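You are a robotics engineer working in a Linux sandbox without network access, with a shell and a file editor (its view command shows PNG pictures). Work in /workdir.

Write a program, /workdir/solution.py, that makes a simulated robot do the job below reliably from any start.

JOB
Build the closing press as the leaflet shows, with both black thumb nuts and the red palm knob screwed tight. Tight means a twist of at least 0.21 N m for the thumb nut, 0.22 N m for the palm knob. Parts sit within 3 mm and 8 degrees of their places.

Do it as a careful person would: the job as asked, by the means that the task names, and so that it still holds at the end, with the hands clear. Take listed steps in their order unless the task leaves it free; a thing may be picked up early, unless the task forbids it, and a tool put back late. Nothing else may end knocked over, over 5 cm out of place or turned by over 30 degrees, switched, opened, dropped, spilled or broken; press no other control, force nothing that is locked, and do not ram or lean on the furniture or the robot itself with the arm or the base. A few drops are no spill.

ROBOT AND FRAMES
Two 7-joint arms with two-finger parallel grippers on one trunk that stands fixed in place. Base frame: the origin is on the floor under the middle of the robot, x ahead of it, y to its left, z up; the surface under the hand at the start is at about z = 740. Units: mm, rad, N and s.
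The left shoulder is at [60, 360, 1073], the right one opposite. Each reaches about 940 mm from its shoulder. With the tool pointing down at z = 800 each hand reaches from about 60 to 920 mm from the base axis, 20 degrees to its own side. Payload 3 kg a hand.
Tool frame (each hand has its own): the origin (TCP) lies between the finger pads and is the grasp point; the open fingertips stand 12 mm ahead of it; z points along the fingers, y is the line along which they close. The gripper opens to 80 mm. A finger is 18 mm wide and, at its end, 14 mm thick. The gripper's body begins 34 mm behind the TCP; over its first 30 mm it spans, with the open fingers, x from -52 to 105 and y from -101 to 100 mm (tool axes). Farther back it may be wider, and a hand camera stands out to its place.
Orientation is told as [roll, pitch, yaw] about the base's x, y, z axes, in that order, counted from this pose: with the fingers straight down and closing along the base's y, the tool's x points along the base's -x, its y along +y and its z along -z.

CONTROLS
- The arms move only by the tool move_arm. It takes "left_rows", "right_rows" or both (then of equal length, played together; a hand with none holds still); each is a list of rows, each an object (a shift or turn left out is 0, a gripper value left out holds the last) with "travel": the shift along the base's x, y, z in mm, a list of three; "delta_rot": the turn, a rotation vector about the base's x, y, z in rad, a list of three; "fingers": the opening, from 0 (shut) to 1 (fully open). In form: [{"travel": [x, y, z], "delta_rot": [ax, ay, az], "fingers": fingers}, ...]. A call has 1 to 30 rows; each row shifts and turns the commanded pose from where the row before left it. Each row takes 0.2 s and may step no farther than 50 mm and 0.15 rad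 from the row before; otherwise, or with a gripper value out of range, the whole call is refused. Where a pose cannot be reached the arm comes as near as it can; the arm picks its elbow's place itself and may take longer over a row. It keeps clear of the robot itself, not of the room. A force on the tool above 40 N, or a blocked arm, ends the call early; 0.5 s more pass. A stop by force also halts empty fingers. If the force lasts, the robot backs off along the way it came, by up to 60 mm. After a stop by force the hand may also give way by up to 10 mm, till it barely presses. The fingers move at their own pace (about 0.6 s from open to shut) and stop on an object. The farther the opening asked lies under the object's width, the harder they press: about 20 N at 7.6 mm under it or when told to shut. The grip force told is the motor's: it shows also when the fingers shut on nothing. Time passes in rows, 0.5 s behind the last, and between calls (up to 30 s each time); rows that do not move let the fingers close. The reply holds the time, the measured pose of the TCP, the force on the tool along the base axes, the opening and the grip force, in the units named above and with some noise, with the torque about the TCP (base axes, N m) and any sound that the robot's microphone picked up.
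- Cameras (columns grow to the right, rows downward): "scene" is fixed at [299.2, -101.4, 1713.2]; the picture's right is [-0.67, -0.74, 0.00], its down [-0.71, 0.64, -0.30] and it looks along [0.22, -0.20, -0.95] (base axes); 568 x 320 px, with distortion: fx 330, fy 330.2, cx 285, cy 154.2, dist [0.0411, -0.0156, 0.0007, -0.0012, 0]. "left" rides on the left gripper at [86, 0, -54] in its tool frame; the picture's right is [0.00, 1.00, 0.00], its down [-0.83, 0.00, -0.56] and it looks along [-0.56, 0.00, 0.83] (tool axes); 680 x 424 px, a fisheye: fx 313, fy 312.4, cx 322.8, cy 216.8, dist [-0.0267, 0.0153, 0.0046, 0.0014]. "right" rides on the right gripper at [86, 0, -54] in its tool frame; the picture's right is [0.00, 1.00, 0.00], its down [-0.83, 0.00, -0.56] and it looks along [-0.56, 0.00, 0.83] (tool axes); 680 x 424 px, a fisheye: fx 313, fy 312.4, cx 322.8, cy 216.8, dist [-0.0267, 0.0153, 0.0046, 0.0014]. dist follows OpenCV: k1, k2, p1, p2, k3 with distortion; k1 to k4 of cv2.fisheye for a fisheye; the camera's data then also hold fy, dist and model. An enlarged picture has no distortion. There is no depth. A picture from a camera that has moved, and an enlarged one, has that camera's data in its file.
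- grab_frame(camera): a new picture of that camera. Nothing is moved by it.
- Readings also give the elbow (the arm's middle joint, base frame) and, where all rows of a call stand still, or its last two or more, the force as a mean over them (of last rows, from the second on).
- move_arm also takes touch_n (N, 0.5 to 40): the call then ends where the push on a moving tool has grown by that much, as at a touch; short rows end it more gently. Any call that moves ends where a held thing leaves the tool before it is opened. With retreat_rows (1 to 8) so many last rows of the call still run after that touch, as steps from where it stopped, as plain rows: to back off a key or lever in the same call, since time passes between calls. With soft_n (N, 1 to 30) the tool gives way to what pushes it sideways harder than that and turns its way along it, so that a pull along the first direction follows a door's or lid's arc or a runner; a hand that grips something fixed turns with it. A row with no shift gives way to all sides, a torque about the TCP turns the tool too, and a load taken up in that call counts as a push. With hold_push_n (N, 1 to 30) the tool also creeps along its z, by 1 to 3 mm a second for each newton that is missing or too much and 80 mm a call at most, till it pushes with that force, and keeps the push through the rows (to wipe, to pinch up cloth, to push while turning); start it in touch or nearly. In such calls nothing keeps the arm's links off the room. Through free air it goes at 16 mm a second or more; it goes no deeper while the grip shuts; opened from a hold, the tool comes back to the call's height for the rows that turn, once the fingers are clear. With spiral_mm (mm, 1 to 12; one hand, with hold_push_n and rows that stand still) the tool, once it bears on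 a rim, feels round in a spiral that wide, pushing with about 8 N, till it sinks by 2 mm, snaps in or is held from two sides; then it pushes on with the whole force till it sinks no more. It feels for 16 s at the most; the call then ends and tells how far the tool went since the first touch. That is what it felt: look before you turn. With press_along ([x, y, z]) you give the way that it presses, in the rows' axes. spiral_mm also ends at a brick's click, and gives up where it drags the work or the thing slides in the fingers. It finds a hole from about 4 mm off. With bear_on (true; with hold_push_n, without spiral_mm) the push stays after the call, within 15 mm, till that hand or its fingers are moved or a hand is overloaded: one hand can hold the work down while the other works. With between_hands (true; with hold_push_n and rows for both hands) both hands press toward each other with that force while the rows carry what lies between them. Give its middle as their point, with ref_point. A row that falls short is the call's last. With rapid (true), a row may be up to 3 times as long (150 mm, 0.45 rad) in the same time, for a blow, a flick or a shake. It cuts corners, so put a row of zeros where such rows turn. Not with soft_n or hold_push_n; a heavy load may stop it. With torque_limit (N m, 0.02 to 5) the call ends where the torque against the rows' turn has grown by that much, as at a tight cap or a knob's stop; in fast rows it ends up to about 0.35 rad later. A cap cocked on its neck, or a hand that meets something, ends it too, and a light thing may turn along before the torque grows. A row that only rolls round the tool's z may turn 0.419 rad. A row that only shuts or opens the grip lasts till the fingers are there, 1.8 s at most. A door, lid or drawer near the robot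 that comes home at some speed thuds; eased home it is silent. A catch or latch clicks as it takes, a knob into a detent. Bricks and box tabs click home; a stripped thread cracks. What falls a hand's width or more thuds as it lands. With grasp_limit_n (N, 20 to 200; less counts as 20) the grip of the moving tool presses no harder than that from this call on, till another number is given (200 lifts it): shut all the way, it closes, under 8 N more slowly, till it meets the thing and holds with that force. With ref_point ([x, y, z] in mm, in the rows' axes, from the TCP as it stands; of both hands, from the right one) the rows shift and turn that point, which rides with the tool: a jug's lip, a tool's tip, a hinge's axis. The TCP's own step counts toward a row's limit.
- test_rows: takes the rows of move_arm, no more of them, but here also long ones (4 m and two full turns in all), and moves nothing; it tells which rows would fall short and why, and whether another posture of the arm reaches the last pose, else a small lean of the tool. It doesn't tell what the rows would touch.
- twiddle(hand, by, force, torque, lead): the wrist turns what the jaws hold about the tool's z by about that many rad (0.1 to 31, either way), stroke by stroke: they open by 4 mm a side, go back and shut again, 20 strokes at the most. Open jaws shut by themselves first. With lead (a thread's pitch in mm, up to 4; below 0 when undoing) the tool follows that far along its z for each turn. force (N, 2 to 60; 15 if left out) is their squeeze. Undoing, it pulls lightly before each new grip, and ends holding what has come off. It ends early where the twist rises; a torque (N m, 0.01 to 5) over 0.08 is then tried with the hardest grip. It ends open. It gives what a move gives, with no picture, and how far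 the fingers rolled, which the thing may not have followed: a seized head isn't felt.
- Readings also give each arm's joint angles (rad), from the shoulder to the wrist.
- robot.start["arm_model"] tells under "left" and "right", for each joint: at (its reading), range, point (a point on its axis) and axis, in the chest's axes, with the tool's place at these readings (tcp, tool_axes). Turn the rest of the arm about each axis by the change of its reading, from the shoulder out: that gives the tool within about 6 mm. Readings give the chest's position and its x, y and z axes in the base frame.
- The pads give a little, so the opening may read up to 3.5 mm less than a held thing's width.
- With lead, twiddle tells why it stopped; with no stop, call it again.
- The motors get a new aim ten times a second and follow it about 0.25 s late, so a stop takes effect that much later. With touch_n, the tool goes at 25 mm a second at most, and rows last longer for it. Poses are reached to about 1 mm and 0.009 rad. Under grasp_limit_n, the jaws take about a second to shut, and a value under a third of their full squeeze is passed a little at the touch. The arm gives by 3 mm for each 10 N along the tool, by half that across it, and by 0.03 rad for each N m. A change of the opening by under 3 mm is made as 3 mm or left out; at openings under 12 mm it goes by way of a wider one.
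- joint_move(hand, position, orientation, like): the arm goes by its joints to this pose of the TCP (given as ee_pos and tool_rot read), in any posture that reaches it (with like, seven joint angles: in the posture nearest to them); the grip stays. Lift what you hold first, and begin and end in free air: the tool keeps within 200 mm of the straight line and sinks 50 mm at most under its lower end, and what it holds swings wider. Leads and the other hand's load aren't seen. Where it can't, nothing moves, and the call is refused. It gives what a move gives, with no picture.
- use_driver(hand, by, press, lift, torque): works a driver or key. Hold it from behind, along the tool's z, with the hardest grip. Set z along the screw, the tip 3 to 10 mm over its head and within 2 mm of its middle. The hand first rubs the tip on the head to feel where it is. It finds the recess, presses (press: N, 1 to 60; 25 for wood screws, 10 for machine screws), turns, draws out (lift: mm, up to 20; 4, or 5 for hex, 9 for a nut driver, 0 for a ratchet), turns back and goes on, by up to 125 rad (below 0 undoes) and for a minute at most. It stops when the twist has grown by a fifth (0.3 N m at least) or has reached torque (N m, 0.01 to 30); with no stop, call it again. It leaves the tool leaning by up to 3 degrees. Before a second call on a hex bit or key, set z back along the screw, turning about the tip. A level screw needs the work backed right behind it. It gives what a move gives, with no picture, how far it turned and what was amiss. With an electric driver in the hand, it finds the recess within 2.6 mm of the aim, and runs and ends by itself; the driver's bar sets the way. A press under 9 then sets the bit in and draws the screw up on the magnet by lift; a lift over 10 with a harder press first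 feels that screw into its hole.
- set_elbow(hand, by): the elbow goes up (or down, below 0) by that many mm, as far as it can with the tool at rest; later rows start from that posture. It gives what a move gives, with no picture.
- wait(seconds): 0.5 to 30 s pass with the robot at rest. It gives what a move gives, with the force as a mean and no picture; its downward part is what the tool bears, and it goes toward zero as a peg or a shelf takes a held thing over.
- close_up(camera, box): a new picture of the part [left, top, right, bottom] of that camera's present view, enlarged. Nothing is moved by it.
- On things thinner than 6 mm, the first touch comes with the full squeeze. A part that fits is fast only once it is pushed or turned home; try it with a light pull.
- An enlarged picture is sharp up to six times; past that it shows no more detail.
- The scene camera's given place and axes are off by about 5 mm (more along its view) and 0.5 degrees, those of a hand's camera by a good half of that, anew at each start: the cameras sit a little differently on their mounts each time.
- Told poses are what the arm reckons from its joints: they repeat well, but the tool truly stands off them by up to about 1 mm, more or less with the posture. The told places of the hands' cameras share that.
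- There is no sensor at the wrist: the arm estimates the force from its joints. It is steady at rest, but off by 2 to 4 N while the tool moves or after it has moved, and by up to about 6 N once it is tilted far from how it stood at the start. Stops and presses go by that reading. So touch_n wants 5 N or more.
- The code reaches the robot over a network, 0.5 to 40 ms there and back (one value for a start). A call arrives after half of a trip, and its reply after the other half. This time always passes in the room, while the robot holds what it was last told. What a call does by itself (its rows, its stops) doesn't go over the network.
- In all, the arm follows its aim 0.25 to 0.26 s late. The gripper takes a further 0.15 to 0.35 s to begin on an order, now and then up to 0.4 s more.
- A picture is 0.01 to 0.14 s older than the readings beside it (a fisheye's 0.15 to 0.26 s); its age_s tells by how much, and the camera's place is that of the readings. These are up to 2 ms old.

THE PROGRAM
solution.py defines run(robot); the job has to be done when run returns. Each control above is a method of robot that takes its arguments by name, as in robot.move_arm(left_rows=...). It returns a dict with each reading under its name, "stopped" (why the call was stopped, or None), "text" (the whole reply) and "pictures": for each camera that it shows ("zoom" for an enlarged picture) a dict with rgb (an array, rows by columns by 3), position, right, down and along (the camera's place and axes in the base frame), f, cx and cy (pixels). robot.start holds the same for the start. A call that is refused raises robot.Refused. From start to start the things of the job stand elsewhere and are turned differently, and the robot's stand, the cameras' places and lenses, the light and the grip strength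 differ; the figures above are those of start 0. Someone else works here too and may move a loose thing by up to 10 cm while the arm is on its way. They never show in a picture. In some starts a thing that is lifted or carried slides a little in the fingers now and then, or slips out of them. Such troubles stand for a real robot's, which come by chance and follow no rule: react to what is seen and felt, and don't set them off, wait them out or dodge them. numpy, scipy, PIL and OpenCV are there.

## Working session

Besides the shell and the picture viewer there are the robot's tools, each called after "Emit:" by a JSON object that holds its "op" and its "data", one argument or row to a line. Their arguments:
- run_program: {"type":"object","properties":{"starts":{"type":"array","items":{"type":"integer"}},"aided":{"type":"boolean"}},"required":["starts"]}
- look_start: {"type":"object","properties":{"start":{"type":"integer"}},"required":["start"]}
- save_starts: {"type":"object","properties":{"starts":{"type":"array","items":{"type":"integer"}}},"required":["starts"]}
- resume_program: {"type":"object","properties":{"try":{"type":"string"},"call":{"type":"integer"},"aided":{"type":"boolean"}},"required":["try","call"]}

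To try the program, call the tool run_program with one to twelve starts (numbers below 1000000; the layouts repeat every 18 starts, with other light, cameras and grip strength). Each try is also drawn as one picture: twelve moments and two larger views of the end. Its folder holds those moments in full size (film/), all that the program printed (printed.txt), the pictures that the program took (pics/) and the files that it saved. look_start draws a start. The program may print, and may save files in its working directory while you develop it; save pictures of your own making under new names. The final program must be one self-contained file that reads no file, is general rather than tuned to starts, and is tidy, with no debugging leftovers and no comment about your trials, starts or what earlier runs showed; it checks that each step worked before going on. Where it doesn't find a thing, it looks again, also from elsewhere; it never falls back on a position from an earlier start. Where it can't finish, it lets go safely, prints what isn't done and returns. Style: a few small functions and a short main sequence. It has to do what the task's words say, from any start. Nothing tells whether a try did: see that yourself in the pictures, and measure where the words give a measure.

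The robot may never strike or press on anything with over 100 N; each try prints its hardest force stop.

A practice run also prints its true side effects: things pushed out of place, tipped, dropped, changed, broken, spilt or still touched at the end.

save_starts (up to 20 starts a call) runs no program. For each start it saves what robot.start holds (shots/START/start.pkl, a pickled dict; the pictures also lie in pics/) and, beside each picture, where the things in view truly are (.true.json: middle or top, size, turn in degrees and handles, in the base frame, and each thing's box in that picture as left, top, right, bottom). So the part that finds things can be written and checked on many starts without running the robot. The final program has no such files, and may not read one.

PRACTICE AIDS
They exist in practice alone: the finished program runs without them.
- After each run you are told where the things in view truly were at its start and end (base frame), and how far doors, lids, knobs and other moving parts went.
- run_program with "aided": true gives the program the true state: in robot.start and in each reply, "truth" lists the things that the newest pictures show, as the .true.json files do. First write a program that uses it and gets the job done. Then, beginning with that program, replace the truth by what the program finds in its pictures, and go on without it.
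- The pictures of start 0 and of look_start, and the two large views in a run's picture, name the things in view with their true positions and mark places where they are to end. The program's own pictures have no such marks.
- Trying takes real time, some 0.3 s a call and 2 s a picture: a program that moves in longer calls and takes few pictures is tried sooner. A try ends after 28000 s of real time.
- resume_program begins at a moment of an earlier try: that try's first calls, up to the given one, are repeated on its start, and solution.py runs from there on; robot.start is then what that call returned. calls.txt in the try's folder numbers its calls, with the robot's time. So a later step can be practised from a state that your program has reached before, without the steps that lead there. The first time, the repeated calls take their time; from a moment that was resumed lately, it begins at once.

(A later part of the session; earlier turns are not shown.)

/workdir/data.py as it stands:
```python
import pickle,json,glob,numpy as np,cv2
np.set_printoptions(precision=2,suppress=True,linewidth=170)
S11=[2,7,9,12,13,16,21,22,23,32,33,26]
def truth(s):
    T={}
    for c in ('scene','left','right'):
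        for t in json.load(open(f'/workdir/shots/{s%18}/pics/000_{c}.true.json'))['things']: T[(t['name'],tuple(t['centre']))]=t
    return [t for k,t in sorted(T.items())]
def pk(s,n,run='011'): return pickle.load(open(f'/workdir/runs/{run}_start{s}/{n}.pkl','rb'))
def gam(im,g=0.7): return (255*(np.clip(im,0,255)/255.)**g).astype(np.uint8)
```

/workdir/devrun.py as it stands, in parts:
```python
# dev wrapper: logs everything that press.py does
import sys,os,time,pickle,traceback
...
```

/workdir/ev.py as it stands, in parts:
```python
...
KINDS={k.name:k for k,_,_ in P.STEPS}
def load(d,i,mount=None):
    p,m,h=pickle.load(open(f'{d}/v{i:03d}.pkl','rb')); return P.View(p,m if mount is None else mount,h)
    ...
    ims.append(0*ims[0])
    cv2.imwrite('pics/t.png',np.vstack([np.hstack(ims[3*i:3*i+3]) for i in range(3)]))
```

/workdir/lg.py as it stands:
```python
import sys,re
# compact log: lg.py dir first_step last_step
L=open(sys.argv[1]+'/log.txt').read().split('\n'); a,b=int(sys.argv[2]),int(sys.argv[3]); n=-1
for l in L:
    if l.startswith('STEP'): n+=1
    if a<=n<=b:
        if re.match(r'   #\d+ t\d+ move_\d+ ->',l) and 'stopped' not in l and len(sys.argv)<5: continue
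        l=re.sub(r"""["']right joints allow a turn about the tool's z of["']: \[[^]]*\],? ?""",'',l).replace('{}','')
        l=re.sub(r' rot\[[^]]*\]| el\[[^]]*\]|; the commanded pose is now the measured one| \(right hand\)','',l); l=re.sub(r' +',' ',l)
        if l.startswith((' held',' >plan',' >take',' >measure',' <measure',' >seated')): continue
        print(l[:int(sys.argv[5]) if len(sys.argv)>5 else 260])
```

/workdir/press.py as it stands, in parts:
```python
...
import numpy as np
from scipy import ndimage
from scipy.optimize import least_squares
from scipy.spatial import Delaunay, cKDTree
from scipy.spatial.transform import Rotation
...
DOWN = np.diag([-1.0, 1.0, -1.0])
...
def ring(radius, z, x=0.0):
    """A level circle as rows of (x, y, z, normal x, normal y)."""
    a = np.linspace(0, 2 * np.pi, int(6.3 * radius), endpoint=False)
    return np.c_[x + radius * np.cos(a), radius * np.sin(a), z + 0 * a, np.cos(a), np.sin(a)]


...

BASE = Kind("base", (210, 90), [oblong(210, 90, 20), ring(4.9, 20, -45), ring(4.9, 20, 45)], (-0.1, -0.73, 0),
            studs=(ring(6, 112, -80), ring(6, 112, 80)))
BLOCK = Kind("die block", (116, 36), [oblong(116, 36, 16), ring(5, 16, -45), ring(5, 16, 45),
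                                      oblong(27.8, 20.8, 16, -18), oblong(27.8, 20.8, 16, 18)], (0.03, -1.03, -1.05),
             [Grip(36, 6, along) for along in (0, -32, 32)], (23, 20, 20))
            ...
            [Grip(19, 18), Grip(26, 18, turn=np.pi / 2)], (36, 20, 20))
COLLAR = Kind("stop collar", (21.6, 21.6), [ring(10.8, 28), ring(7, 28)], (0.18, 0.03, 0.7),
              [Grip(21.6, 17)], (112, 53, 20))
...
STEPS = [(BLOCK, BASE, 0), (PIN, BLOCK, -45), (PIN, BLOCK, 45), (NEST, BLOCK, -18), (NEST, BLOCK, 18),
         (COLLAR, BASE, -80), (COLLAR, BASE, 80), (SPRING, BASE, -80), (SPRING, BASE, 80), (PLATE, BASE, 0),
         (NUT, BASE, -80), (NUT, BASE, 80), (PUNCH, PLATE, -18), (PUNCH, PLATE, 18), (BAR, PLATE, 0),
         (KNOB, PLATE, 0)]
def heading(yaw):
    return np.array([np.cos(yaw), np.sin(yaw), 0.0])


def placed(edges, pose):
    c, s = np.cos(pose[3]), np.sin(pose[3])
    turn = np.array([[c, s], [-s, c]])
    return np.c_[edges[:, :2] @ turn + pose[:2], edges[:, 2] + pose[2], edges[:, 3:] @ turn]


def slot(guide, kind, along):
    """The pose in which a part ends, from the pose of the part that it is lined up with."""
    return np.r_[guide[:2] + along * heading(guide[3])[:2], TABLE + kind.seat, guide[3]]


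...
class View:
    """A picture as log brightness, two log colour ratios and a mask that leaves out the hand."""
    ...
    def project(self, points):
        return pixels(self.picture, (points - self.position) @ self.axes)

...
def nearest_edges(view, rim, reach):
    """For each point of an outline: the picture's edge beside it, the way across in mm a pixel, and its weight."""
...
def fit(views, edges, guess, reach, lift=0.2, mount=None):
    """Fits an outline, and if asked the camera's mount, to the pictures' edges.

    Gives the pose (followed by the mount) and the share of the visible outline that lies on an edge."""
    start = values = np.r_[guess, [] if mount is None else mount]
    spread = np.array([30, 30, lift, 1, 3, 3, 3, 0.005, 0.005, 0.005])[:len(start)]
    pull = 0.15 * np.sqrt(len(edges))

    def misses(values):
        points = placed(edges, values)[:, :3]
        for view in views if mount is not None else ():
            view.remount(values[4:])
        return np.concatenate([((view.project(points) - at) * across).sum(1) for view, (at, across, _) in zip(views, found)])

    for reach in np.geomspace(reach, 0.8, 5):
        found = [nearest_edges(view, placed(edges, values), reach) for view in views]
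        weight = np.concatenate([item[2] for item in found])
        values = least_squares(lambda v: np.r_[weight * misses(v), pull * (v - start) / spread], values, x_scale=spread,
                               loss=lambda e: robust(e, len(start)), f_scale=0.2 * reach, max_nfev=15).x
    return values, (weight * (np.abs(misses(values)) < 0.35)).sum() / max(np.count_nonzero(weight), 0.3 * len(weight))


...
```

```bash
cd /workdir; grep -E "^   #(35[8-9]|36[0-7]) " runs/013_start61/log.txt | cut -c1-420; echo; grep -E "twidd" runs/013_start*/log.txt | sed -e 's/{.by.*1.25}//; s/"right joints.*of": \[[^]]*\],//; s/el\[[^]]*\]//' | cut -c10-260; sed -n '362,366p' runs/013_start61/calls.txt | cut -c1-400
```

```text
   #358 t600 move_6 -> [ 695.9 -250.8  881.7] rot[ 0.   -0.15  0.85] F[ 1. -1. -0.] T[ 0.15  0.12 -0.08] op29.0 gf39 el[ 281. -347. 1313.]  {"right joints allow a turn about the tool's z of": [3.316, -3.491]}
   #359 t602 move_5{'touch_n': 10} -> [ 696.6 -251.9  872.5] rot[ 0.   -0.15  0.85] F[ 1. -1.  1.] T[0.08 0.12 0.03] op29.0 gf39 el[ 286. -347. 1309.]  {"right joints allow a turn about the tool's z of": [3.316, -3.491]}
   #360 t604 move_8{'touch_n': 7} -> [ 696.1 -251.3  868.1] rot[ 0.   -0.15  0.85] F[-0. -1.  2.] T[0.08 0.07 0.03] op29.0 gf39 el[ 287. -347. 1307.] stopped in row 7 (right hand): the force on the tool changed by as much as was asked; the commanded pose now lies on the row's line, as far along as the tool got {"right joints allow a turn about the tool's z of": [3.316, -3.491], 'stopped in row 7 (right hand)': "the f
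   #361 t621 move_3{'hold_push_n': 8, 'spiral_mm': 4, 'press_along': [0, 0, -1]} -> [ 695.2 -251.3  860.9] rot[ 0.   -0.15  0.85] F[-2. -8. 11.] T[0.17 0.37 0.  ] op29.0 gf40 el[ 290. -348. 1304.]  {"right joints allow a turn about the tool's z of": [3.316, -3.491], 'the right tool went since the first touch': [-0.3, 0.0, 0.0]}
   #362 t623 move_1{'grasp_limit_n': 60} -> [ 695.2 -251.4  860.8] rot[ 0.   -0.15  0.85] F[ 1. -1.  1.] T[0.19 0.27 0.04] op38.9 gf0 el[ 290. -348. 1304.]  {"right joints allow a turn about the tool's z of": [3.316, -3.491]}
   #363 t625 move_11 -> [ 694.9 -247.9  854.4] rot[0.01 0.   1.98] F[ 1. -1.  0.] T[ 0.12  0.02 -0.13] op38.9 gf0 el[ 305. -363. 1289.]  {"right joints allow a turn about the tool's z of": [4.363, -2.443]}
   #364 t692 twidd0{'by': 31, 'force': 20, 'torque': 0.35, 'lead': 1.25} -> [ 694.4 -251.   849.1] rot[-0.    0.   -2.04] F[ 0. -1. -0.] T[ 0.21  0.17 -0.05] op42.6 gf0 el[ 289. -265. 1286.]  {'fingers rolled': 19.722, 'strokes': 7}
   #365 t731 twidd0{'by': 31, 'force': 20, 'torque': 0.35, 'lead': 1.25} -> [ 694.7 -250.3  846.3] rot[-0.01  0.01 -1.71] F[-0. -1.  1.] T[ 0.11  0.03 -0.05] op64.0 gf0 el[ 292. -276. 1287.] the twist at the wrist rose to the torque asked for {'fingers rolled': 3.211, 'strokes': 4}
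   #366 t733 move_6 -> [ 694.5 -249.8  935.9] rot[-0.    0.01 -1.71] F[0. 0. 0.] T[ 0.02  0.09 -0.14] op64.0 gf0 el[ 259. -289. 1322.]  {"right joints allow a turn about the tool's z of": [0.349, -6.109]}
   #367 t738 move_22 -> [ 654.3 -214.1  935.3] rot[-0.   -0.15  0.85] F[ 0. -1.  1.] T[ 0.05  0.24 -0.03] op64.0 gf0 el[ 231. -331. 1349.]  {"right joints allow a turn about the tool's z of": [2.967, -3.665]}

start55/log.txt:   #334 t482 twidd0 -> [ 494.6 -470.4  857.7] rot[-0.01  0.   -2.65] F[-0. -0. -0.] T[ 0.15 -0.07  0.12] op45.3 gf0   {'fingers rolled': 19.897, 'strokes': 7}
start55/log.txt:   #335 t549 twidd0 -> [ 495.4 -469.4  856.7] rot[-0.01  0.01 -2.65] F[ 0. -1. -1.] T[ 0.2  -0.08  0.12] op45.9 gf0   {'fingers rolled': 15.708, 'strokes': 6}
start55/log.txt:   #336 t576 twidd0 -> [ 494.4 -470.7  856. ] rot[ 0.01  0.01 -1.57] F[ 0.  0. -1.] T[ 0.12 -0.01  0.12] op42.8 gf0  the twist at the wrist rose to the torque asked for {'fingers rolled': 2.601, 'strokes': 3}
start55/log.txt:   #364 t683 twidd0 -> [ 494.6 -310.3  857. ] rot[ 0.01  0.   -2.46] F[-1.  1. -1.] T[-0.01 -0.02  0.12] op44.3 gf0   {'fingers rolled': 20.071, 'strokes': 7}
start55/log.txt:   #365 t749 twidd0 -> [ 494.  -309.8  856.1] rot[-0.01  0.   -2.3 ] F[ 0.  1. -2.] T[ 0.11 -0.08  0.09] op42.5 gf0   {'fingers rolled': 15.533, 'strokes': 6}
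start55/log.txt:   #366 t775 twidd0 -> [ 493.7 -309.9  856. ] rot[ 0.   0.  -0.7] F[-1.  1. -1.] T[ 0.05 -0.1   0.08] op42.5 gf0  the twist at the wrist rose to the torque asked for {'fingers rolled': 2.182, 'strokes': 3}
start57/log.txt:   #454 t670 twidd0 -> [ 519.8 -382.6  856.5] rot[-0.   -0.01 -1.57] F[-1. -1.  1.] T[ 0.11 -0.05  0.19] op45.4 gf0   {'fingers rolled': 19.024, 'strokes': 7}
start57/log.txt:   #455 t735 twidd0 -> [ 520.  -381.8  852.6] rot[-0.01 -0.01 -1.75] F[-0. -0.  1.] T[ 0.05 -0.06  0.13] op45.1 gf0   {'fingers rolled': 15.882, 'strokes': 6}
start57/log.txt:   #456 t772 twidd0 -> [ 519.4 -382.9  852.5] rot[0.   0.02 1.  ] F[-0.  0.  0.] T[ 0.   -0.03  0.17] op45.4 gf0  the twist at the wrist rose to the torque asked for {'fingers rolled': 3.211, 'strokes': 4}
start57/log.txt:   #484 t870 twidd0 -> [ 529.  -222.5  856.7] rot[ 0.   -0.   -1.59] F[-1. -1.  1.] T[ 0.16 -0.13  0.12] op45.4 gf0   {'fingers rolled': 19.373, 'strokes': 7}
start57/log.txt:   #485 t935 twidd0 -> [ 528.8 -223.   853.8] rot[ 0.   -0.   -1.59] F[ 0. -2.  1.] T[0.1  0.13 0.16] op45.4 gf0   {'fingers rolled': 15.708, 'strokes': 6}
start57/log.txt:   #486 t980 twidd0 -> [ 528.7 -222.9  853.4] rot[-0.    0.01  0.95] F[ 0. -1.  1.] T[ 0.11 -0.01  0.12] op45.8 gf0  the twist at the wrist rose to the torque asked for {'fingers rolled': 3.316, 'strokes': 5}
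start59/log.txt:   #335 t487 twidd0 -> [ 593.3 -399.3  855.8] rot[-0.01 -0.01 -2.48] F[ 0. -1. -1.] T[ 0.09 -0.12 -0.19] op42.4 gf0   {'fingers rolled': 19.897, 'strokes': 7}
start59/log.txt:   #336 t550 twidd0 -> [ 593.4 -398.8  853.4] rot[-0.02 -0.01 -2.49] F[-2. -1. -1.] T[ 0.13 -0.27  0.09] op42.4 gf0   {'fingers rolled': 15.708, 'strokes': 6}
start59/log.txt:   #337 t576 twidd0 -> [ 593.  -399.7  853.3] rot[-0.    0.02 -0.99] F[ 0. -0. -2.] T[-0.07  0.05 -0.24] op42.4 gf0  the twist at the wrist rose to the torque asked for {'fingers rolled': 2.583, 'strokes': 3}
start59/log.txt:   #365 t677 twidd0 -> [ 615.8 -241.1  856.2] rot[-0.01  0.   -2.19] F[-1. -1. -2.] T[ 0.15 -0.17 -0.22] op44.5 gf0   {'fingers rolled': 19.897, 'strokes': 7}
start59/log.txt:   #366 t740 twidd0 -> [ 615.  -240.3  853.8] rot[-0.01  0.01 -2.2 ] F[ 1. -1. -2.] T[ 0.07  0.06 -0.14] op42.4 gf0   {'fingers rolled': 15.708, 'strokes': 6}
start59/log.txt:   #367 t766 twidd0 -> [ 615.3 -241.1  853.6] rot[ 0.01  0.02 -0.98] F[ 0. -1. -1.] T[ 0.05 -0.14 -0.23] op42.9 gf0  the twist at the wrist rose to the torque asked for {'fingers rolled': 2.583, 'strokes': 3}
start61/log.txt:   #334 t487 twidd0 -> [ 696.5 -411.6  855.4] rot[-0.01 -0.   -2.31] F[ 0. -1.  1.] T[ 0.17  0.16 -0.23] op43.6 gf0   {'fingers rolled': 19.722, 'strokes': 7}
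start61/log.txt:   #335 t550 twidd0 -> [ 696.2 -411.8  851.5] rot[-0.01  0.   -2.31] F[-0. -0.  1.] T[ 0.11  0.1  -0.14] op42.6 gf0   {'fingers rolled': 15.708, 'strokes': 6}
start61/log.txt:   #336 t576 twidd0 -> [ 696.3 -411.6  851. ] rot[ 0.    0.01 -1.01] F[-0.  0. -0.] T[-0.05 -0.07 -0.09] op42.6 gf0  the twist at the wrist rose to the torque asked for {'fingers rolled': 2.601, 'strokes': 3}
start61/log.txt:   #364 t692 twidd0 -> [ 694.4 -251.   849.1] rot[-0.    0.   -2.04] F[ 0. -1. -0.] T[ 0.21  0.17 -0.05] op42.6 gf0   {'fingers rolled': 19.722, 'strokes': 7}
start61/log.txt:   #365 t731 twidd0 -> [ 694.7 -250.3  846.3] rot[-0.01  0.01 -1.71] F[-0. -1.  1.] T[ 0.11  0.03 -0.05] op64.0 gf0  the twist at the wrist rose to the torque asked for {'fingers rolled': 3.211, 'strokes': 4}
362 622.7 s move_arm
363 625.4 s move_arm
364 692.1 s twiddle
365 731.2 s twiddle
366 733.0 s move_arm
```

```bash
cd /workdir; cat > hv.py <<'E'
from ev import *
d=sys.argv[1]; ims=[]
for i in map(int,sys.argv[2:]):
    pic,mount,name,grip,pose,tool,op,t=pickle.load(open(f'{d}/h{i:03d}.pkl','rb'))
    im=cv2.resize(gam(pic['rgb'])[...,::-1],None,fx=1,fy=1); h,w=im.shape[:2]
    im=cv2.resize(im[int(.35*h):int(.95*h),int(.25*w):int(.75*w)],(210,252)); cv2.putText(im,'%d %s %.1f'%(i,name[-6:],op),(2,12),0,.45,(0,255,255)); ims.append(im)
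print(pic['rgb'].shape)
while len(ims)%6: ims.append(0*ims[0])
cv2.imwrite('pics/t.png',np.vstack([np.hstack(ims[i:i+6]) for i in range(0,len(ims),6)]))
E
grep -E "held" runs/013_start57/log.txt | head -24 | tr '\n' ';'; python3 hv.py runs/013_start57 3 4 5 6 7 8 9 10 11 12 13 14 15 16 17 18 19 20
```

```text
  held h000 die block 35.7;  held h001 die block 35.7;  held h002 die block 35.7;  held h003 locating pin 12.8;  held h004 locating pin 12.8;  held h005 locating pin 12.8;  held h006 locating pin 12.8;  held h007 locating pin 12.8;  held h008 locating pin 12.8;  held h009 lock nest 18.1;  held h010 lock nest 18.1;  held h011 lock nest 18.1;  held h012 lock nest 18.1;  held h013 lock nest 18.1;  held h014 lock nest 18.1;  held h015 lock nest 18.1;  held h016 lock nest 18.1;  held h017 lock nest 18.1;  held h018 lock nest 18.1;  held h019 lock nest 18.1;  held h020 lock nest 18.1;  held h021 stop collar 20.6;  held h022 stop collar 20.6;  held h023 stop collar 20.6;(680, 680, 3)
```

View /workdir/pics/t.png

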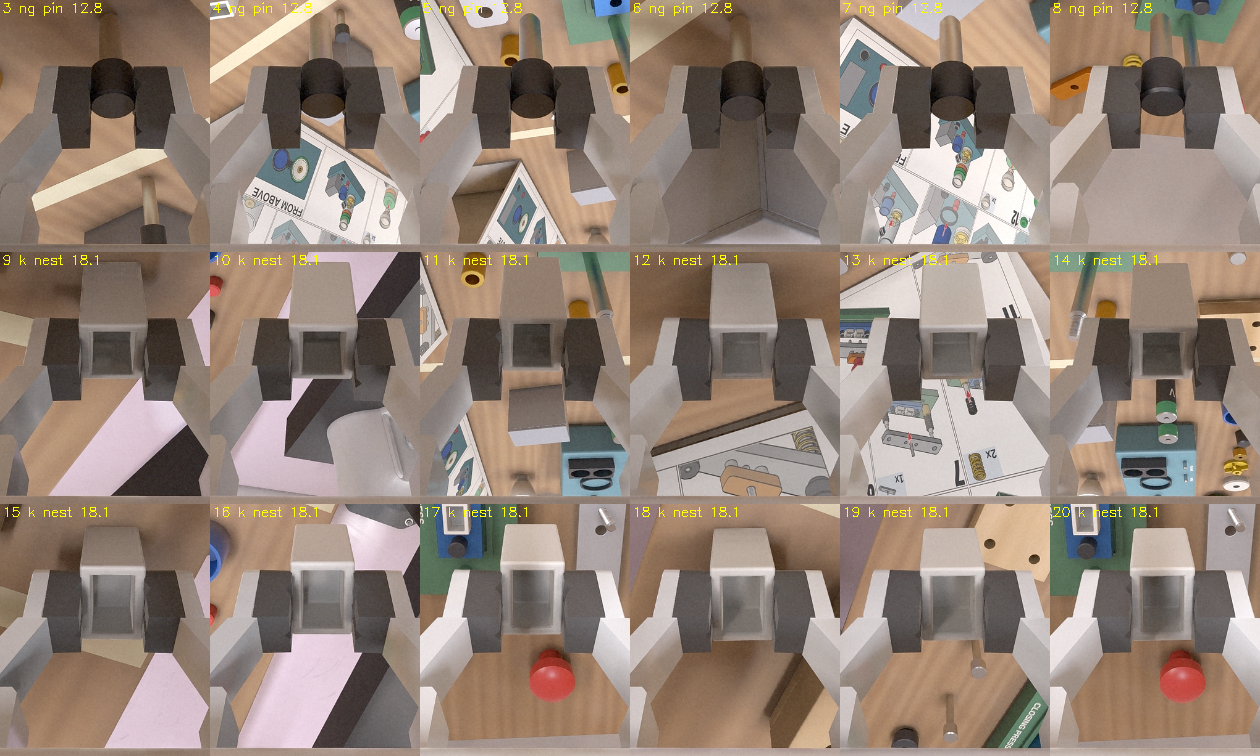

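```bash
cd /workdir
cat > fv.py <<'E'
# draw fits: fv.py dir fitnumbers
from ev import *
def draw(v,edges,pose,size=420):
    im=gam(v.picture['rgb'])[...,::-1].copy()
    for q in v.project(P.placed(edges,pose)[::2,:3]): cv2.circle(im,tuple((q*16).astype(int).tolist()),12,(0,255,0),-1,shift=4)
    return cv2.resize(im,(size,size),interpolation=cv2.INTER_AREA)
if __name__=='__main__':
  ims=[]
  for a in sys.argv[1:]:
    if not a.isdigit(): d=a; continue
    vs,name,edges,guess,reach,a,k,o=pickle.load(open(f'{d}/f{int(a):03d}.pkl','rb'))
    for i in vs[:2]: ims.append(draw(load(d,i),edges,o[0]))
  while len(ims)%3: ims.append(0*ims[0])
  cv2.imwrite('pics/t.png',np.vstack([np.hstack(ims[i:i+3]) for i in range(0,len(ims),3)]))
E
python3 fv.py runs/013_start61 55 62 runs/013_start55 55
```

```text
(no output)
```

View /workdir/pics/t.png

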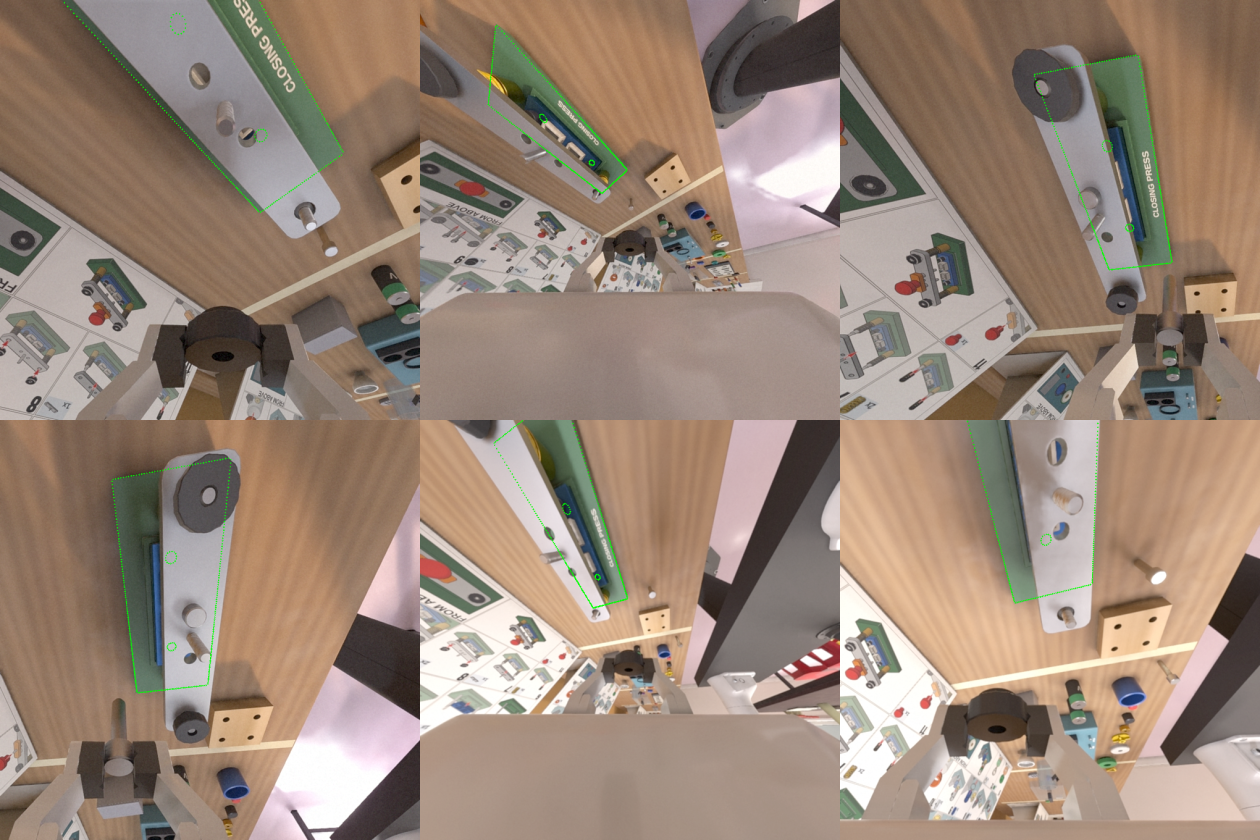

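```bash
cd /workdir; cat > t.py <<'E'
from fv import *
ims=[]
for d in sorted(glob.glob('runs/013_*')):
  F=[pickle.load(open(f,'rb')) for f in sorted(glob.glob(d+'/f*.pkl'))]
  k=0
  for i,f in enumerate(F[:-1]):
    if f[1]=='base' and F[i+1][1]=='thumb nut' and F[i-1][1]=='thumb nut' and F[i+1][3][2]>800:
        al=(-80,80)[k]; k+=1
        V=[load(d,j) for j in f[0]]; b=f[7][0]
        pl,q=P.fit(V,P.PLATE.edges,P.slot(b,P.PLATE,0),5)
        out=[]
        for r in (3.6,4.0):
            E=np.vstack([P.ring(r,112,al)])
            st,q2=P.fit(V,E,P.slot(pl,P.BASE,0),2)
            out+=[P.slot(st,P.NUT,al)[:2]-F[i+1][7][0][:2],'%.2f'%q2]
        n=F[i+1][7][0][:2]
        print(d[-2:],al,'base',P.slot(b,P.NUT,al)[:2]-n,'%.2f'%f[7][1],'plate',P.slot(pl,P.NUT,al)[:2]-n,'%.2f'%q,'stud',*out)
E
python3 t.py
```

```text
55 -80 base [0.83 0.28] 0.62 plate [0.06 0.54] 0.82 stud [0.31 0.53] 0.42 [ 0.6  -0.24] 0.54
55 80 base [ 1.07 -1.31] 0.38 plate [ 1.76 -0.  ] 0.56 stud [ 1.   -0.83] 0.41 [ 1.32 -0.94] 0.47
57 -80 base [-0.17  0.37] 0.56 plate [-0.8   0.81] 0.75 stud [-0.35 -0.58] 0.33 [-0.94 -1.61] 0.45
57 80 base [ 1.06 -0.34] 0.45 plate [ 1.72 -0.05] 0.69 stud [2.02 0.04] 0.42 [ 1.22 -0.57] 0.50
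59 -80 base [1.23 0.77] 0.53 plate [0.45 1.09] 0.79 stud [0.7  0.78] 0.52 [0.67 0.15] 0.50
59 80 base [ 0.14 -0.68] 0.43 plate [-0.34  0.12] 0.68 stud [-0.11  0.19] 0.36 [ 0.25 -0.48] 0.40
61 -80 base [0.62 0.96] 0.60 plate [-0.28  0.17] 0.82 stud [-0.31  0.5 ] 0.45 [-0.04  0.08] 0.65
61 80 base [ 1.62 -0.34] 0.34 plate [ 0.89 -1.25] 0.36 stud [ 0.71 -0.11] 0.41 [ 1.29 -0.7 ] 0.32
```

```bash
cd /workdir; python3 - <<'E'
import re
s=open('press.py').read()
s=s.replace('''    Gives the pose (followed by the mount) and the share of the visible outline that lies on an edge."""''','''    Gives the pose (followed by the mount) and the share of the visible outline that lies on an edge,
    counted in the direction in which it is least."""''')
s=s.replace('''    return values, (weight * (np.abs(misses(values)) < 0.35)).sum() / max(np.count_nonzero(weight), 0.3 * len(weight))
''','''    normals = np.tile(edges[:, 3:], (len(views), 1))
    good, visible = ((normals.T * share) @ normals for share in (weight * (np.abs(misses(values)) < 0.4), 0.9 * (weight > 0) + 0.1))
    return values, eigvalsh(good, visible)[0]
''')
s=s.replace("from scipy import ndimage\n","from scipy import ndimage\nfrom scipy.linalg import eigvalsh\n")
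open('press.py','w').write(s)
E
cat > t.py <<'E'
from fv import *
from collections import defaultdict
rng=np.random.default_rng(0); R=defaultdict(lambda:([],[],[]))
for d in sorted(glob.glob('runs/013_*')):
  for f in sorted(glob.glob(d+'/f*.pkl')):
    vs,name,edges,guess,reach,a,k,o=pickle.load(open(f,'rb'))
    if len(vs)!=2: continue
    if name=='base' and o[1]<0.45: continue
    V=[load(d,j) for j in vs]
    key=name+(' seated' if k.get('lift') else ' guide' if guess[2]>745 or name=='base' else ' loose')
    if 'guide' in key: reach=4
    an=rng.uniform(0,6.28); p,q=P.fit(V,edges,o[0][:4]+[1.5*np.cos(an),1.5*np.sin(an),0,0.005],reach,**k)
    R[key][0].append(q); R[key][2].append(np.hypot(*(p-o[0])[:2]))
    for an in (guess[3],rng.uniform(0,6.28)):
        g=guess+np.r_[rng.uniform(15,60)*P.heading(an),0]
        p,q=P.fit(V,edges,g,reach,**k)
        if np.hypot(*(p-o[0])[:2])>3: R[key][1].append(q)
for k,(a,b,c) in sorted(R.items()): print('%-22s'%k,len(a),'true',np.sort(a)[:4],'false',np.sort(b)[-4:],'shift',np.sort(c)[-2:])
E
time python3 t.py
```

```text
base guide             51 true [0.3  0.31 0.33 0.37] false [0.23 0.29 0.3  0.35] shift [0.02 0.02]
die block guide        18 true [0.21 0.28 0.32 0.38] false [0.25 0.28 0.3  0.34] shift [0.01 0.02]
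die block loose        4 true [0.78 0.78 0.8  0.88] false [0.21 0.24 0.29 0.29] shift [0.01 0.01]
die block seated       4 true [0.57 0.93 0.96 0.97] false [0.22 0.24 0.31 0.37] shift [0.   0.01]
keeper bar loose       4 true [0.52 0.55 0.71 0.92] false [0.12 0.16 0.28 0.32] shift [0.   0.01]
keeper bar seated      4 true [0.52 0.53 0.69 0.86] false [0.2  0.26 0.32 0.37] shift [0. 0.]
locating pin loose     8 true [0.55 0.62 0.67 0.79] false [0.06 0.07 0.08 0.09] shift [0.01 0.02]
locating pin seated    8 true [0.68 0.73 0.95 0.96] false [0.3  0.3  0.35 0.42] shift [0.01 0.03]
lock nest loose        10 true [0.45 0.53 0.56 0.58] false [0.12 0.18 0.19 0.23] shift [0.   0.01]
lock nest seated       8 true [0.79 0.89 0.92 0.93] false [0.24 0.28 0.3  0.31] shift [0.   0.01]
palm knob loose        12 true [0.53 0.56 0.65 0.65] false [0.1  0.12 0.16 0.16] shift [0.01 0.02]
punch loose            9 true [0.48 0.62 0.77 0.78] false [0.06 0.06 0.07 0.14] shift [0.05 1.25]
punch seated           8 true [0.43 0.51 0.53 0.65] false [0.05 0.06 0.12 0.17] shift [0.29 0.31]
ram plate guide        21 true [0.16 0.17 0.21 0.21] false [0.14 0.14 0.16 0.16] shift [2.89 3.3 ]
ram plate loose        4 true [0.57 0.73 0.73 0.8 ] false [0.06 0.07 0.1  0.12] shift [0.01 0.01]
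ram plate seated       4 true [0.59 0.63 0.68 0.74] false [0.09 0.1  0.11 0.18] shift [0. 0.]
return spring loose    8 true [0.51 0.65 0.66 0.68] false [0.1  0.13 0.15 0.29] shift [0.46 0.8 ]
return spring seated   8 true [0.55 0.56 0.59 0.59] false [0.14 0.15 0.16 0.18] shift [0.34 0.36]
stop collar loose      8 true [0.65 0.65 0.67 0.68] false [0.05 0.09 0.1  0.15] shift [0.02 0.03]
stop collar seated     8 true [0.51 0.52 0.52 0.54] false [0.15 0.19 0.24 0.25] shift [0.1  0.46]
thumb nut loose        8 true [0.64 0.69 0.79 0.8 ] false [0.06 0.07 0.07 0.08] shift [0.04 0.08]
thumb nut seated       8 true [0.67 0.67 0.68 0.7 ] false [0.12 0.14 0.18 0.21] shift [0.03 0.06]
real	0m30.362s
user	0m29.871s
sys	0m0.485s
```

```bash
cd /workdir; cat > t.py <<'E'
from fv import *
from collections import defaultdict
rng=np.random.default_rng(0); R=defaultdict(lambda:([],[],[]))
def body(kind,pose,z):
    top=P.placed(kind.rims[0][::2],pose)[:,:3]
    return np.vstack([top,top*[1,1,0]+[0,0,max(z,pose[2])]])
for d in sorted(glob.glob('runs/013_*')):
  n=0; last=None
  for f in sorted(glob.glob(d+'/f*.pkl')):
    vs,name,edges,guess,reach,a,k,o=pickle.load(open(f,'rb'))
    if len(vs)!=2: continue
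    if k.get('lift'): n+=1; continue
    if name=='base':
        if o[1]>0.45 or last is None: last=o[0]
        if n>15: continue
        kind,guide,al=P.STEPS[n]
        if kind is P.NUT: guide=P.PLATE
        g=P.slot(last,guide,0); top=g[2]+guide.rims[0][0,2]
        def views(base):
            V=[]
            for j in vs:
                p,m,h=pickle.load(open(f'{d}/v{j:03d}.pkl','rb'))
                V.append(P.View(p,m,h+[body(kk,P.slot(base,kk,a),top) for kk,_,a in P.STEPS[:n] if 740+kk.seat+kk.rims[0][0,2]>top+1]))
            return V
        p,q=P.fit(views(g),guide.edges,g,4); key=guide.name
        R[key][0].append(q); R[key][2].append(np.hypot(*(p-g)[:2]))
        if q<0.35: print(f,kind.name,guide.name,'%.2f'%q,p-g)
        for an in (g[3],rng.uniform(0,6.28),rng.uniform(0,6.28)):
            g2=g+np.r_[rng.uniform(10,60)*P.heading(an),0]
            p2,q=P.fit(views(g2),guide.edges,g2,4)
            if np.hypot(*(p2-p)[:2])>3: R[key][1].append(q)
for k,(a,b,c) in sorted(R.items()): print('%-22s'%k,len(a),'true',np.sort(a)[:8],'false',np.sort(b)[-5:],'shift',np.sort(c)[-4:])
E
time python3 t.py
```

```text
runs/013_start55/f029.pkl lock nest die block 0.35 [ 0.2  -0.    0.01 -0.  ]
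runs/013_start55/f046.pkl return spring base 0.33 [-0.   -0.01  0.01 -0.  ]
runs/013_start57/f097.pkl keeper bar ram plate 0.35 [-0.51  0.95  0.03 -0.  ]
runs/013_start57/f105.pkl palm knob ram plate 0.20 [-0.4  -0.12 -0.    0.05]
runs/013_start57/f109.pkl palm knob ram plate 0.16 [-0.54 -0.16 -0.    0.05]
runs/013_start59/f025.pkl locating pin die block 0.23 [ 0.95 -1.17  0.01 -0.01]
runs/013_start59/f074.pkl palm knob ram plate 0.08 [-1.04  0.05  0.   -0.  ]
runs/013_start59/f077.pkl palm knob ram plate 0.08 [-1.02  0.06  0.   -0.  ]
runs/013_start61/f071.pkl keeper bar ram plate 0.34 [-1.72 -0.94 -0.   -0.  ]
base                   24 true [0.33 0.43 0.47 0.49 0.49 0.51 0.52 0.54] false [0.2  0.2  0.21 0.25 0.25] shift [0.01 0.01 0.01 0.38]
die block              18 true [0.23 0.35 0.41 0.42 0.43 0.43 0.44 0.46] false [0.24 0.26 0.32 0.33 0.36] shift [1.07 1.18 1.5  1.5 ]
ram plate              33 true [0.08 0.08 0.16 0.2  0.34 0.35 0.35 0.39] false [0.18 0.19 0.2  0.23 0.36] shift [2.17 2.24 2.46 2.48]
real	0m22.549s
user	0m20.840s
sys	0m1.889s
```

```bash
cd /workdir; cat > fv2.py <<'E'
from ev import *
def draw(V,edges,pose,size=420):
    ims=[]
    for v in V:
        im=gam(v.picture['rgb'])[...,::-1].copy(); rim=P.placed(edges,pose)
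        at,ac,w=P.nearest_edges(v,rim,0.8); m=((v.project(rim[:,:3])-at)*ac).sum(1)
        for q,mm,ww in zip(v.project(rim[:,:3]),m,w):
            if ww>0: cv2.circle(im,tuple((q*16).astype(int).tolist()),20,(0,255,0) if abs(mm)<.4 and ww>.5 else (0,255,255) if abs(mm)<.4 else (0,0,255),-1,shift=4)
        ims.append(cv2.resize(im,(size,size),interpolation=cv2.INTER_AREA))
    return ims
if __name__=='__main__':
  ims=[]
  for a in sys.argv[1:]:
    if not a.isdigit(): d=a; continue
    vs,name,edges,guess,reach,a,k,o=pickle.load(open(f'{d}/f{int(a):03d}.pkl','rb'))
    ims+=draw([load(d,i) for i in vs[:2]],edges,o[0])
  while len(ims)%3: ims.append(0*ims[0])
  cv2.imwrite('pics/t.png',np.vstack([np.hstack(ims[i:i+3]) for i in range(0,len(ims),3)]))
E
python3 fv2.py runs/013_start59 26 runs/013_start55 46 30
```

```text
(no output)
```

View /workdir/pics/t.png

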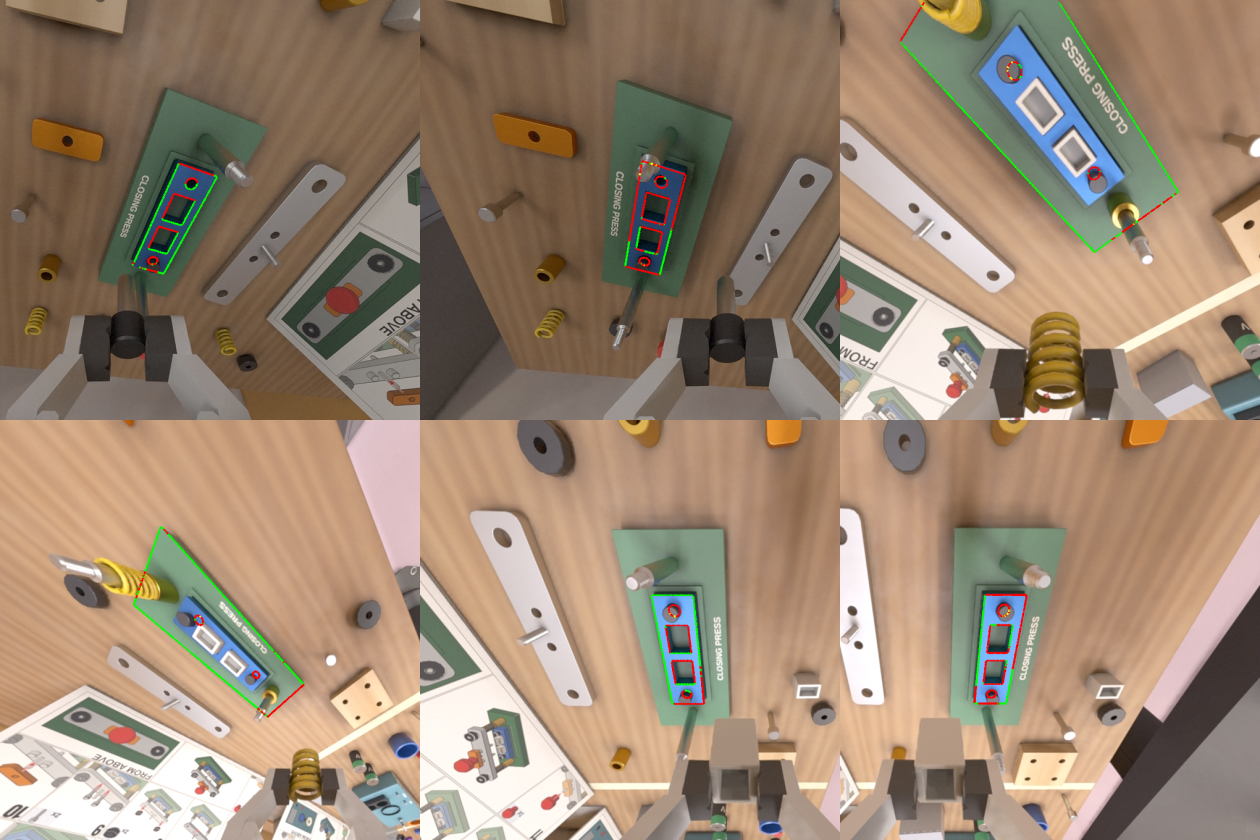

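```bash
cd /workdir; cat > t.py <<'E'
from ev import *
# mean signed miss (outward +) of each rim side, over close views
from collections import defaultdict
R=defaultdict(list)
for d in sorted(glob.glob('runs/013_*')):
  for f in sorted(glob.glob(d+'/f*.pkl')):
    vs,name,edges,guess,reach,a,k,o=pickle.load(open(f,'rb'))
    if len(vs)!=2 or o[1]<0.5 or (guess[2]>745 and not k.get('lift')): continue
    K=KINDS.get(name,P.BASE)
    for j in vs:
        v=load(d,j)
        for ri,r in enumerate(K.rims):
            rim=P.placed(r,o[0]); at,ac,w=P.nearest_edges(v,rim,1.2)
            m=((at-v.project(rim[:,:3]))*ac).sum(1)
            sg=np.sign(((v.project(rim[:,:3]+.1*np.c_[rim[:,3:],0*w])-v.project(rim[:,:3]))*ac).sum(1))
            m*=sg
            for ax in (0,1):
                sel=(abs(r[:,3+ax])>0.7)&(w>0.5)
                if sel.sum()>5: R[(name,ri,'xy'[ax])]+=list(m[sel])
for k,v in sorted(R.items()): print(k,len(v),np.percentile(v,[15,35,50,65,85]))
E
python3 t.py
```

```text
('base', 0, 'x') 12559 [-0.28 -0.07  0.01  0.12  0.49]
('base', 0, 'y') 34018 [-0.12 -0.01  0.04  0.11  0.33]
('base', 1, 'x') 840 [-1.68 -0.78 -0.34  0.26  1.5 ]
('base', 1, 'y') 893 [-1.71 -0.8  -0.37  0.15  1.51]
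('base', 2, 'x') 820 [-1.8  -1.26 -0.7   0.23  1.54]
('base', 2, 'y') 762 [-1.78 -1.13 -0.39  0.46  1.51]
('die block', 0, 'x') 1088 [-0.04  0.08  0.17  0.25  0.4 ]
('die block', 0, 'y') 3648 [-0.23 -0.09 -0.04  0.    0.12]
('die block', 1, 'x') 240 [-0.41 -0.28 -0.2  -0.11  0.02]
('die block', 1, 'y') 256 [-0.38 -0.27 -0.19 -0.13 -0.03]
('die block', 2, 'x') 240 [-0.58 -0.38 -0.26 -0.14  0.03]
('die block', 2, 'y') 256 [-0.47 -0.31 -0.26 -0.18 -0.  ]
('die block', 3, 'x') 576 [-0.28 -0.18 -0.12 -0.05  0.06]
('die block', 3, 'y') 800 [-0.39 -0.22 -0.17 -0.12 -0.04]
('die block', 4, 'x') 576 [-0.37 -0.26 -0.18 -0.05  0.13]
('die block', 4, 'y') 800 [-0.37 -0.24 -0.17 -0.13 -0.03]
('keeper bar', 0, 'x') 448 [-0.41 -0.14 -0.05  0.03  0.38]
('keeper bar', 0, 'y') 1664 [-0.13 -0.02  0.01  0.04  0.15]
('keeper bar', 1, 'x') 210 [-0.49 -0.29 -0.18 -0.03  0.29]
('keeper bar', 1, 'y') 241 [-0.4  -0.24 -0.15 -0.05  0.15]
('locating pin', 0, 'x') 704 [-0.12 -0.05 -0.02  0.    0.09]
('locating pin', 0, 'y') 704 [-0.11 -0.05 -0.02  0.    0.07]
('lock nest', 0, 'x') 1222 [-0.17 -0.05 -0.    0.03  0.13]
('lock nest', 0, 'y') 1728 [-0.06 -0.02  0.    0.02  0.09]
('lock nest', 1, 'x') 792 [-0.06  0.06  0.11  0.15  0.26]
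('lock nest', 1, 'y') 1294 [-0.3  -0.13 -0.1  -0.07  0.02]
('palm knob', 0, 'x') 1679 [-0.06  0.03  0.09  0.14  0.44]
('palm knob', 0, 'y') 1632 [-0.03  0.04  0.1   0.16  0.39]
('punch', 0, 'x') 719 [-0.46 -0.2  -0.1  -0.01  0.12]
('punch', 0, 'y') 735 [-0.39 -0.16 -0.06 -0.01  0.09]
('ram plate', 0, 'x') 809 [-0.1   0.01  0.07  0.22  0.42]
('ram plate', 0, 'y') 5558 [-0.15 -0.03  0.02  0.05  0.16]
('ram plate', 1, 'x') 344 [-0.4  -0.21 -0.09  0.01  0.28]
('ram plate', 1, 'y') 346 [-0.46 -0.27 -0.12  0.01  0.22]
('ram plate', 2, 'x') 331 [-0.61 -0.38 -0.29 -0.1   0.12]
('ram plate', 2, 'y') 340 [-0.51 -0.3  -0.19 -0.08  0.11]
('ram plate', 3, 'x') 224 [-0.42 -0.17 -0.1  -0.01  0.14]
('ram plate', 3, 'y') 256 [-0.37 -0.19 -0.11 -0.05  0.06]
('ram plate', 4, 'x') 205 [-0.41 -0.17 -0.06  0.01  0.1 ]
('ram plate', 4, 'y') 246 [-0.38 -0.22 -0.12 -0.05  0.17]
('return spring', 0, 'x') 1003 [-0.51 -0.22 -0.1   0.03  0.32]
('return spring', 0, 'y') 1010 [-0.48 -0.21 -0.08  0.03  0.3 ]
('return spring', 1, 'x') 692 [-0.38 -0.17 -0.06  0.09  0.33]
('return spring', 1, 'y') 651 [-0.4  -0.15 -0.03  0.08  0.32]
('stop collar', 0, 'x') 980 [-0.3  -0.11  0.01  0.11  0.34]
('stop collar', 0, 'y') 1001 [-0.3  -0.14 -0.06  0.03  0.27]
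('stop collar', 1, 'x') 605 [-0.69 -0.49 -0.39 -0.3  -0.08]
('stop collar', 1, 'y') 625 [-0.67 -0.48 -0.32 -0.21 -0.02]
('thumb nut', 0, 'x') 1471 [-0.4  -0.18 -0.05  0.08  0.29]
('thumb nut', 0, 'y') 1471 [-0.33 -0.12  0.    0.11  0.3 ]
('thumb nut', 1, 'x') 415 [-0.41 -0.21 -0.09 -0.01  0.15]
('thumb nut', 1, 'y') 448 [-0.3  -0.14 -0.06  0.01  0.16]
```

```bash
cd /workdir; sed -i 's/ring(5, 16, -45), ring(5, 16, 45),/ring(4.8, 16, -45), ring(4.8, 16, 45),/; s/oblong(27.8, 20.8, 16, -18), oblong(27.8, 20.8, 16, 18)/oblong(27.5, 20.5, 16, -18), oblong(27.5, 20.5, 16, 18)/; s/ring(7, 28)\]/ring(6.7, 28)]/; s/ring(4.9, /ring(4.8, /g' press.py
python3 - <<'E'
s=open('/workdir/t.py').read()
E
cat > t.py <<'E'
from fv import *
from collections import defaultdict
rng=np.random.default_rng(0); R=defaultdict(lambda:([],[],[]))
def body(kind,pose,z):
    top=P.placed(kind.rims[0][::2],pose)[:,:3]
    return np.vstack([top,top*[1,1,0]+[0,0,max(z,pose[2])]])
def fit2(V,E,g,r):
    p=P.fit(V,E,g,r)[0]
    o=[P.fit([v],E,p,1.2) for v in V]; w=np.array([q for _,q in o])+1e-3
    return p,np.mean(w),np.hypot(*(o[0][0]-o[1][0])[:2]),w
for d in sorted(glob.glob('runs/013_*')):
  n=0; last=None
  for f in sorted(glob.glob(d+'/f*.pkl')):
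    vs,name,edges,guess,reach,a,k,o=pickle.load(open(f,'rb'))
    if len(vs)!=2: continue
    if k.get('lift'): n+=1; continue
    if name=='base':
        if o[1]>0.45 or last is None: last=o[0]
        if n>15 or (d[-2:] in('57','59') and f[-7:-4] in('105','109','074','077')): continue
        kind,guide,al=P.STEPS[n]
        if kind is P.NUT: guide=P.PLATE
        g=P.slot(last,guide,0); top=g[2]+guide.rims[0][0,2]
        def views(base):
            V=[]
            for j in vs:
                p,m,h=pickle.load(open(f'{d}/v{j:03d}.pkl','rb'))
                V.append(P.View(p,m,h+[body(kk,P.slot(base,kk,a),top) for kk,_,a in P.STEPS[:n] if 740+kk.seat+kk.rims[0][0,2]>top+1]))
            return V
        p,q,dis,w=fit2(views(g),guide.edges,g,4); key=guide.name
        R[key][0].append(q); R[key][2].append(dis)
        if q<0.45: print(f,kind.name,guide.name,w,p-g)
        for an in (g[3],rng.uniform(0,6.28),rng.uniform(0,6.28)):
            g2=g+np.r_[rng.uniform(10,60)*P.heading(an),0]
            p2,q,_,_=fit2(views(g2),guide.edges,g2,4)
            if np.hypot(*(p2-p)[:2])>3: R[key][1].append(q)
for k,(a,b,c) in sorted(R.items()): print('%-12s'%k,len(a),'true',np.sort(a)[:8],'false',np.sort(b)[-5:],'disagree',np.median(c).round(2),np.sort(c)[-4:])
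E
time python3 t.py
```

```text
runs/013_start61/f071.pkl keeper bar ram plate [0.45 0.32] [-1.72 -0.94 -0.   -0.  ]
base         22 true [0.6  0.6  0.61 0.61 0.63 0.63 0.67 0.69] false [0.19 0.19 0.19 0.2  0.25] disagree 0.62 [0.84 0.86 1.02 1.17]
die block    18 true [0.45 0.5  0.54 0.54 0.59 0.6  0.61 0.63] false [0.33 0.33 0.37 0.38 0.38] disagree 0.5 [0.81 1.   1.18 2.1 ]
ram plate    29 true [0.38 0.54 0.54 0.54 0.55 0.55 0.55 0.55] false [0.19 0.2  0.23 0.25 0.36] disagree 0.49 [0.76 0.76 1.19 1.96]
real	0m30.586s
user	0m30.564s
sys	0m0.208s
```

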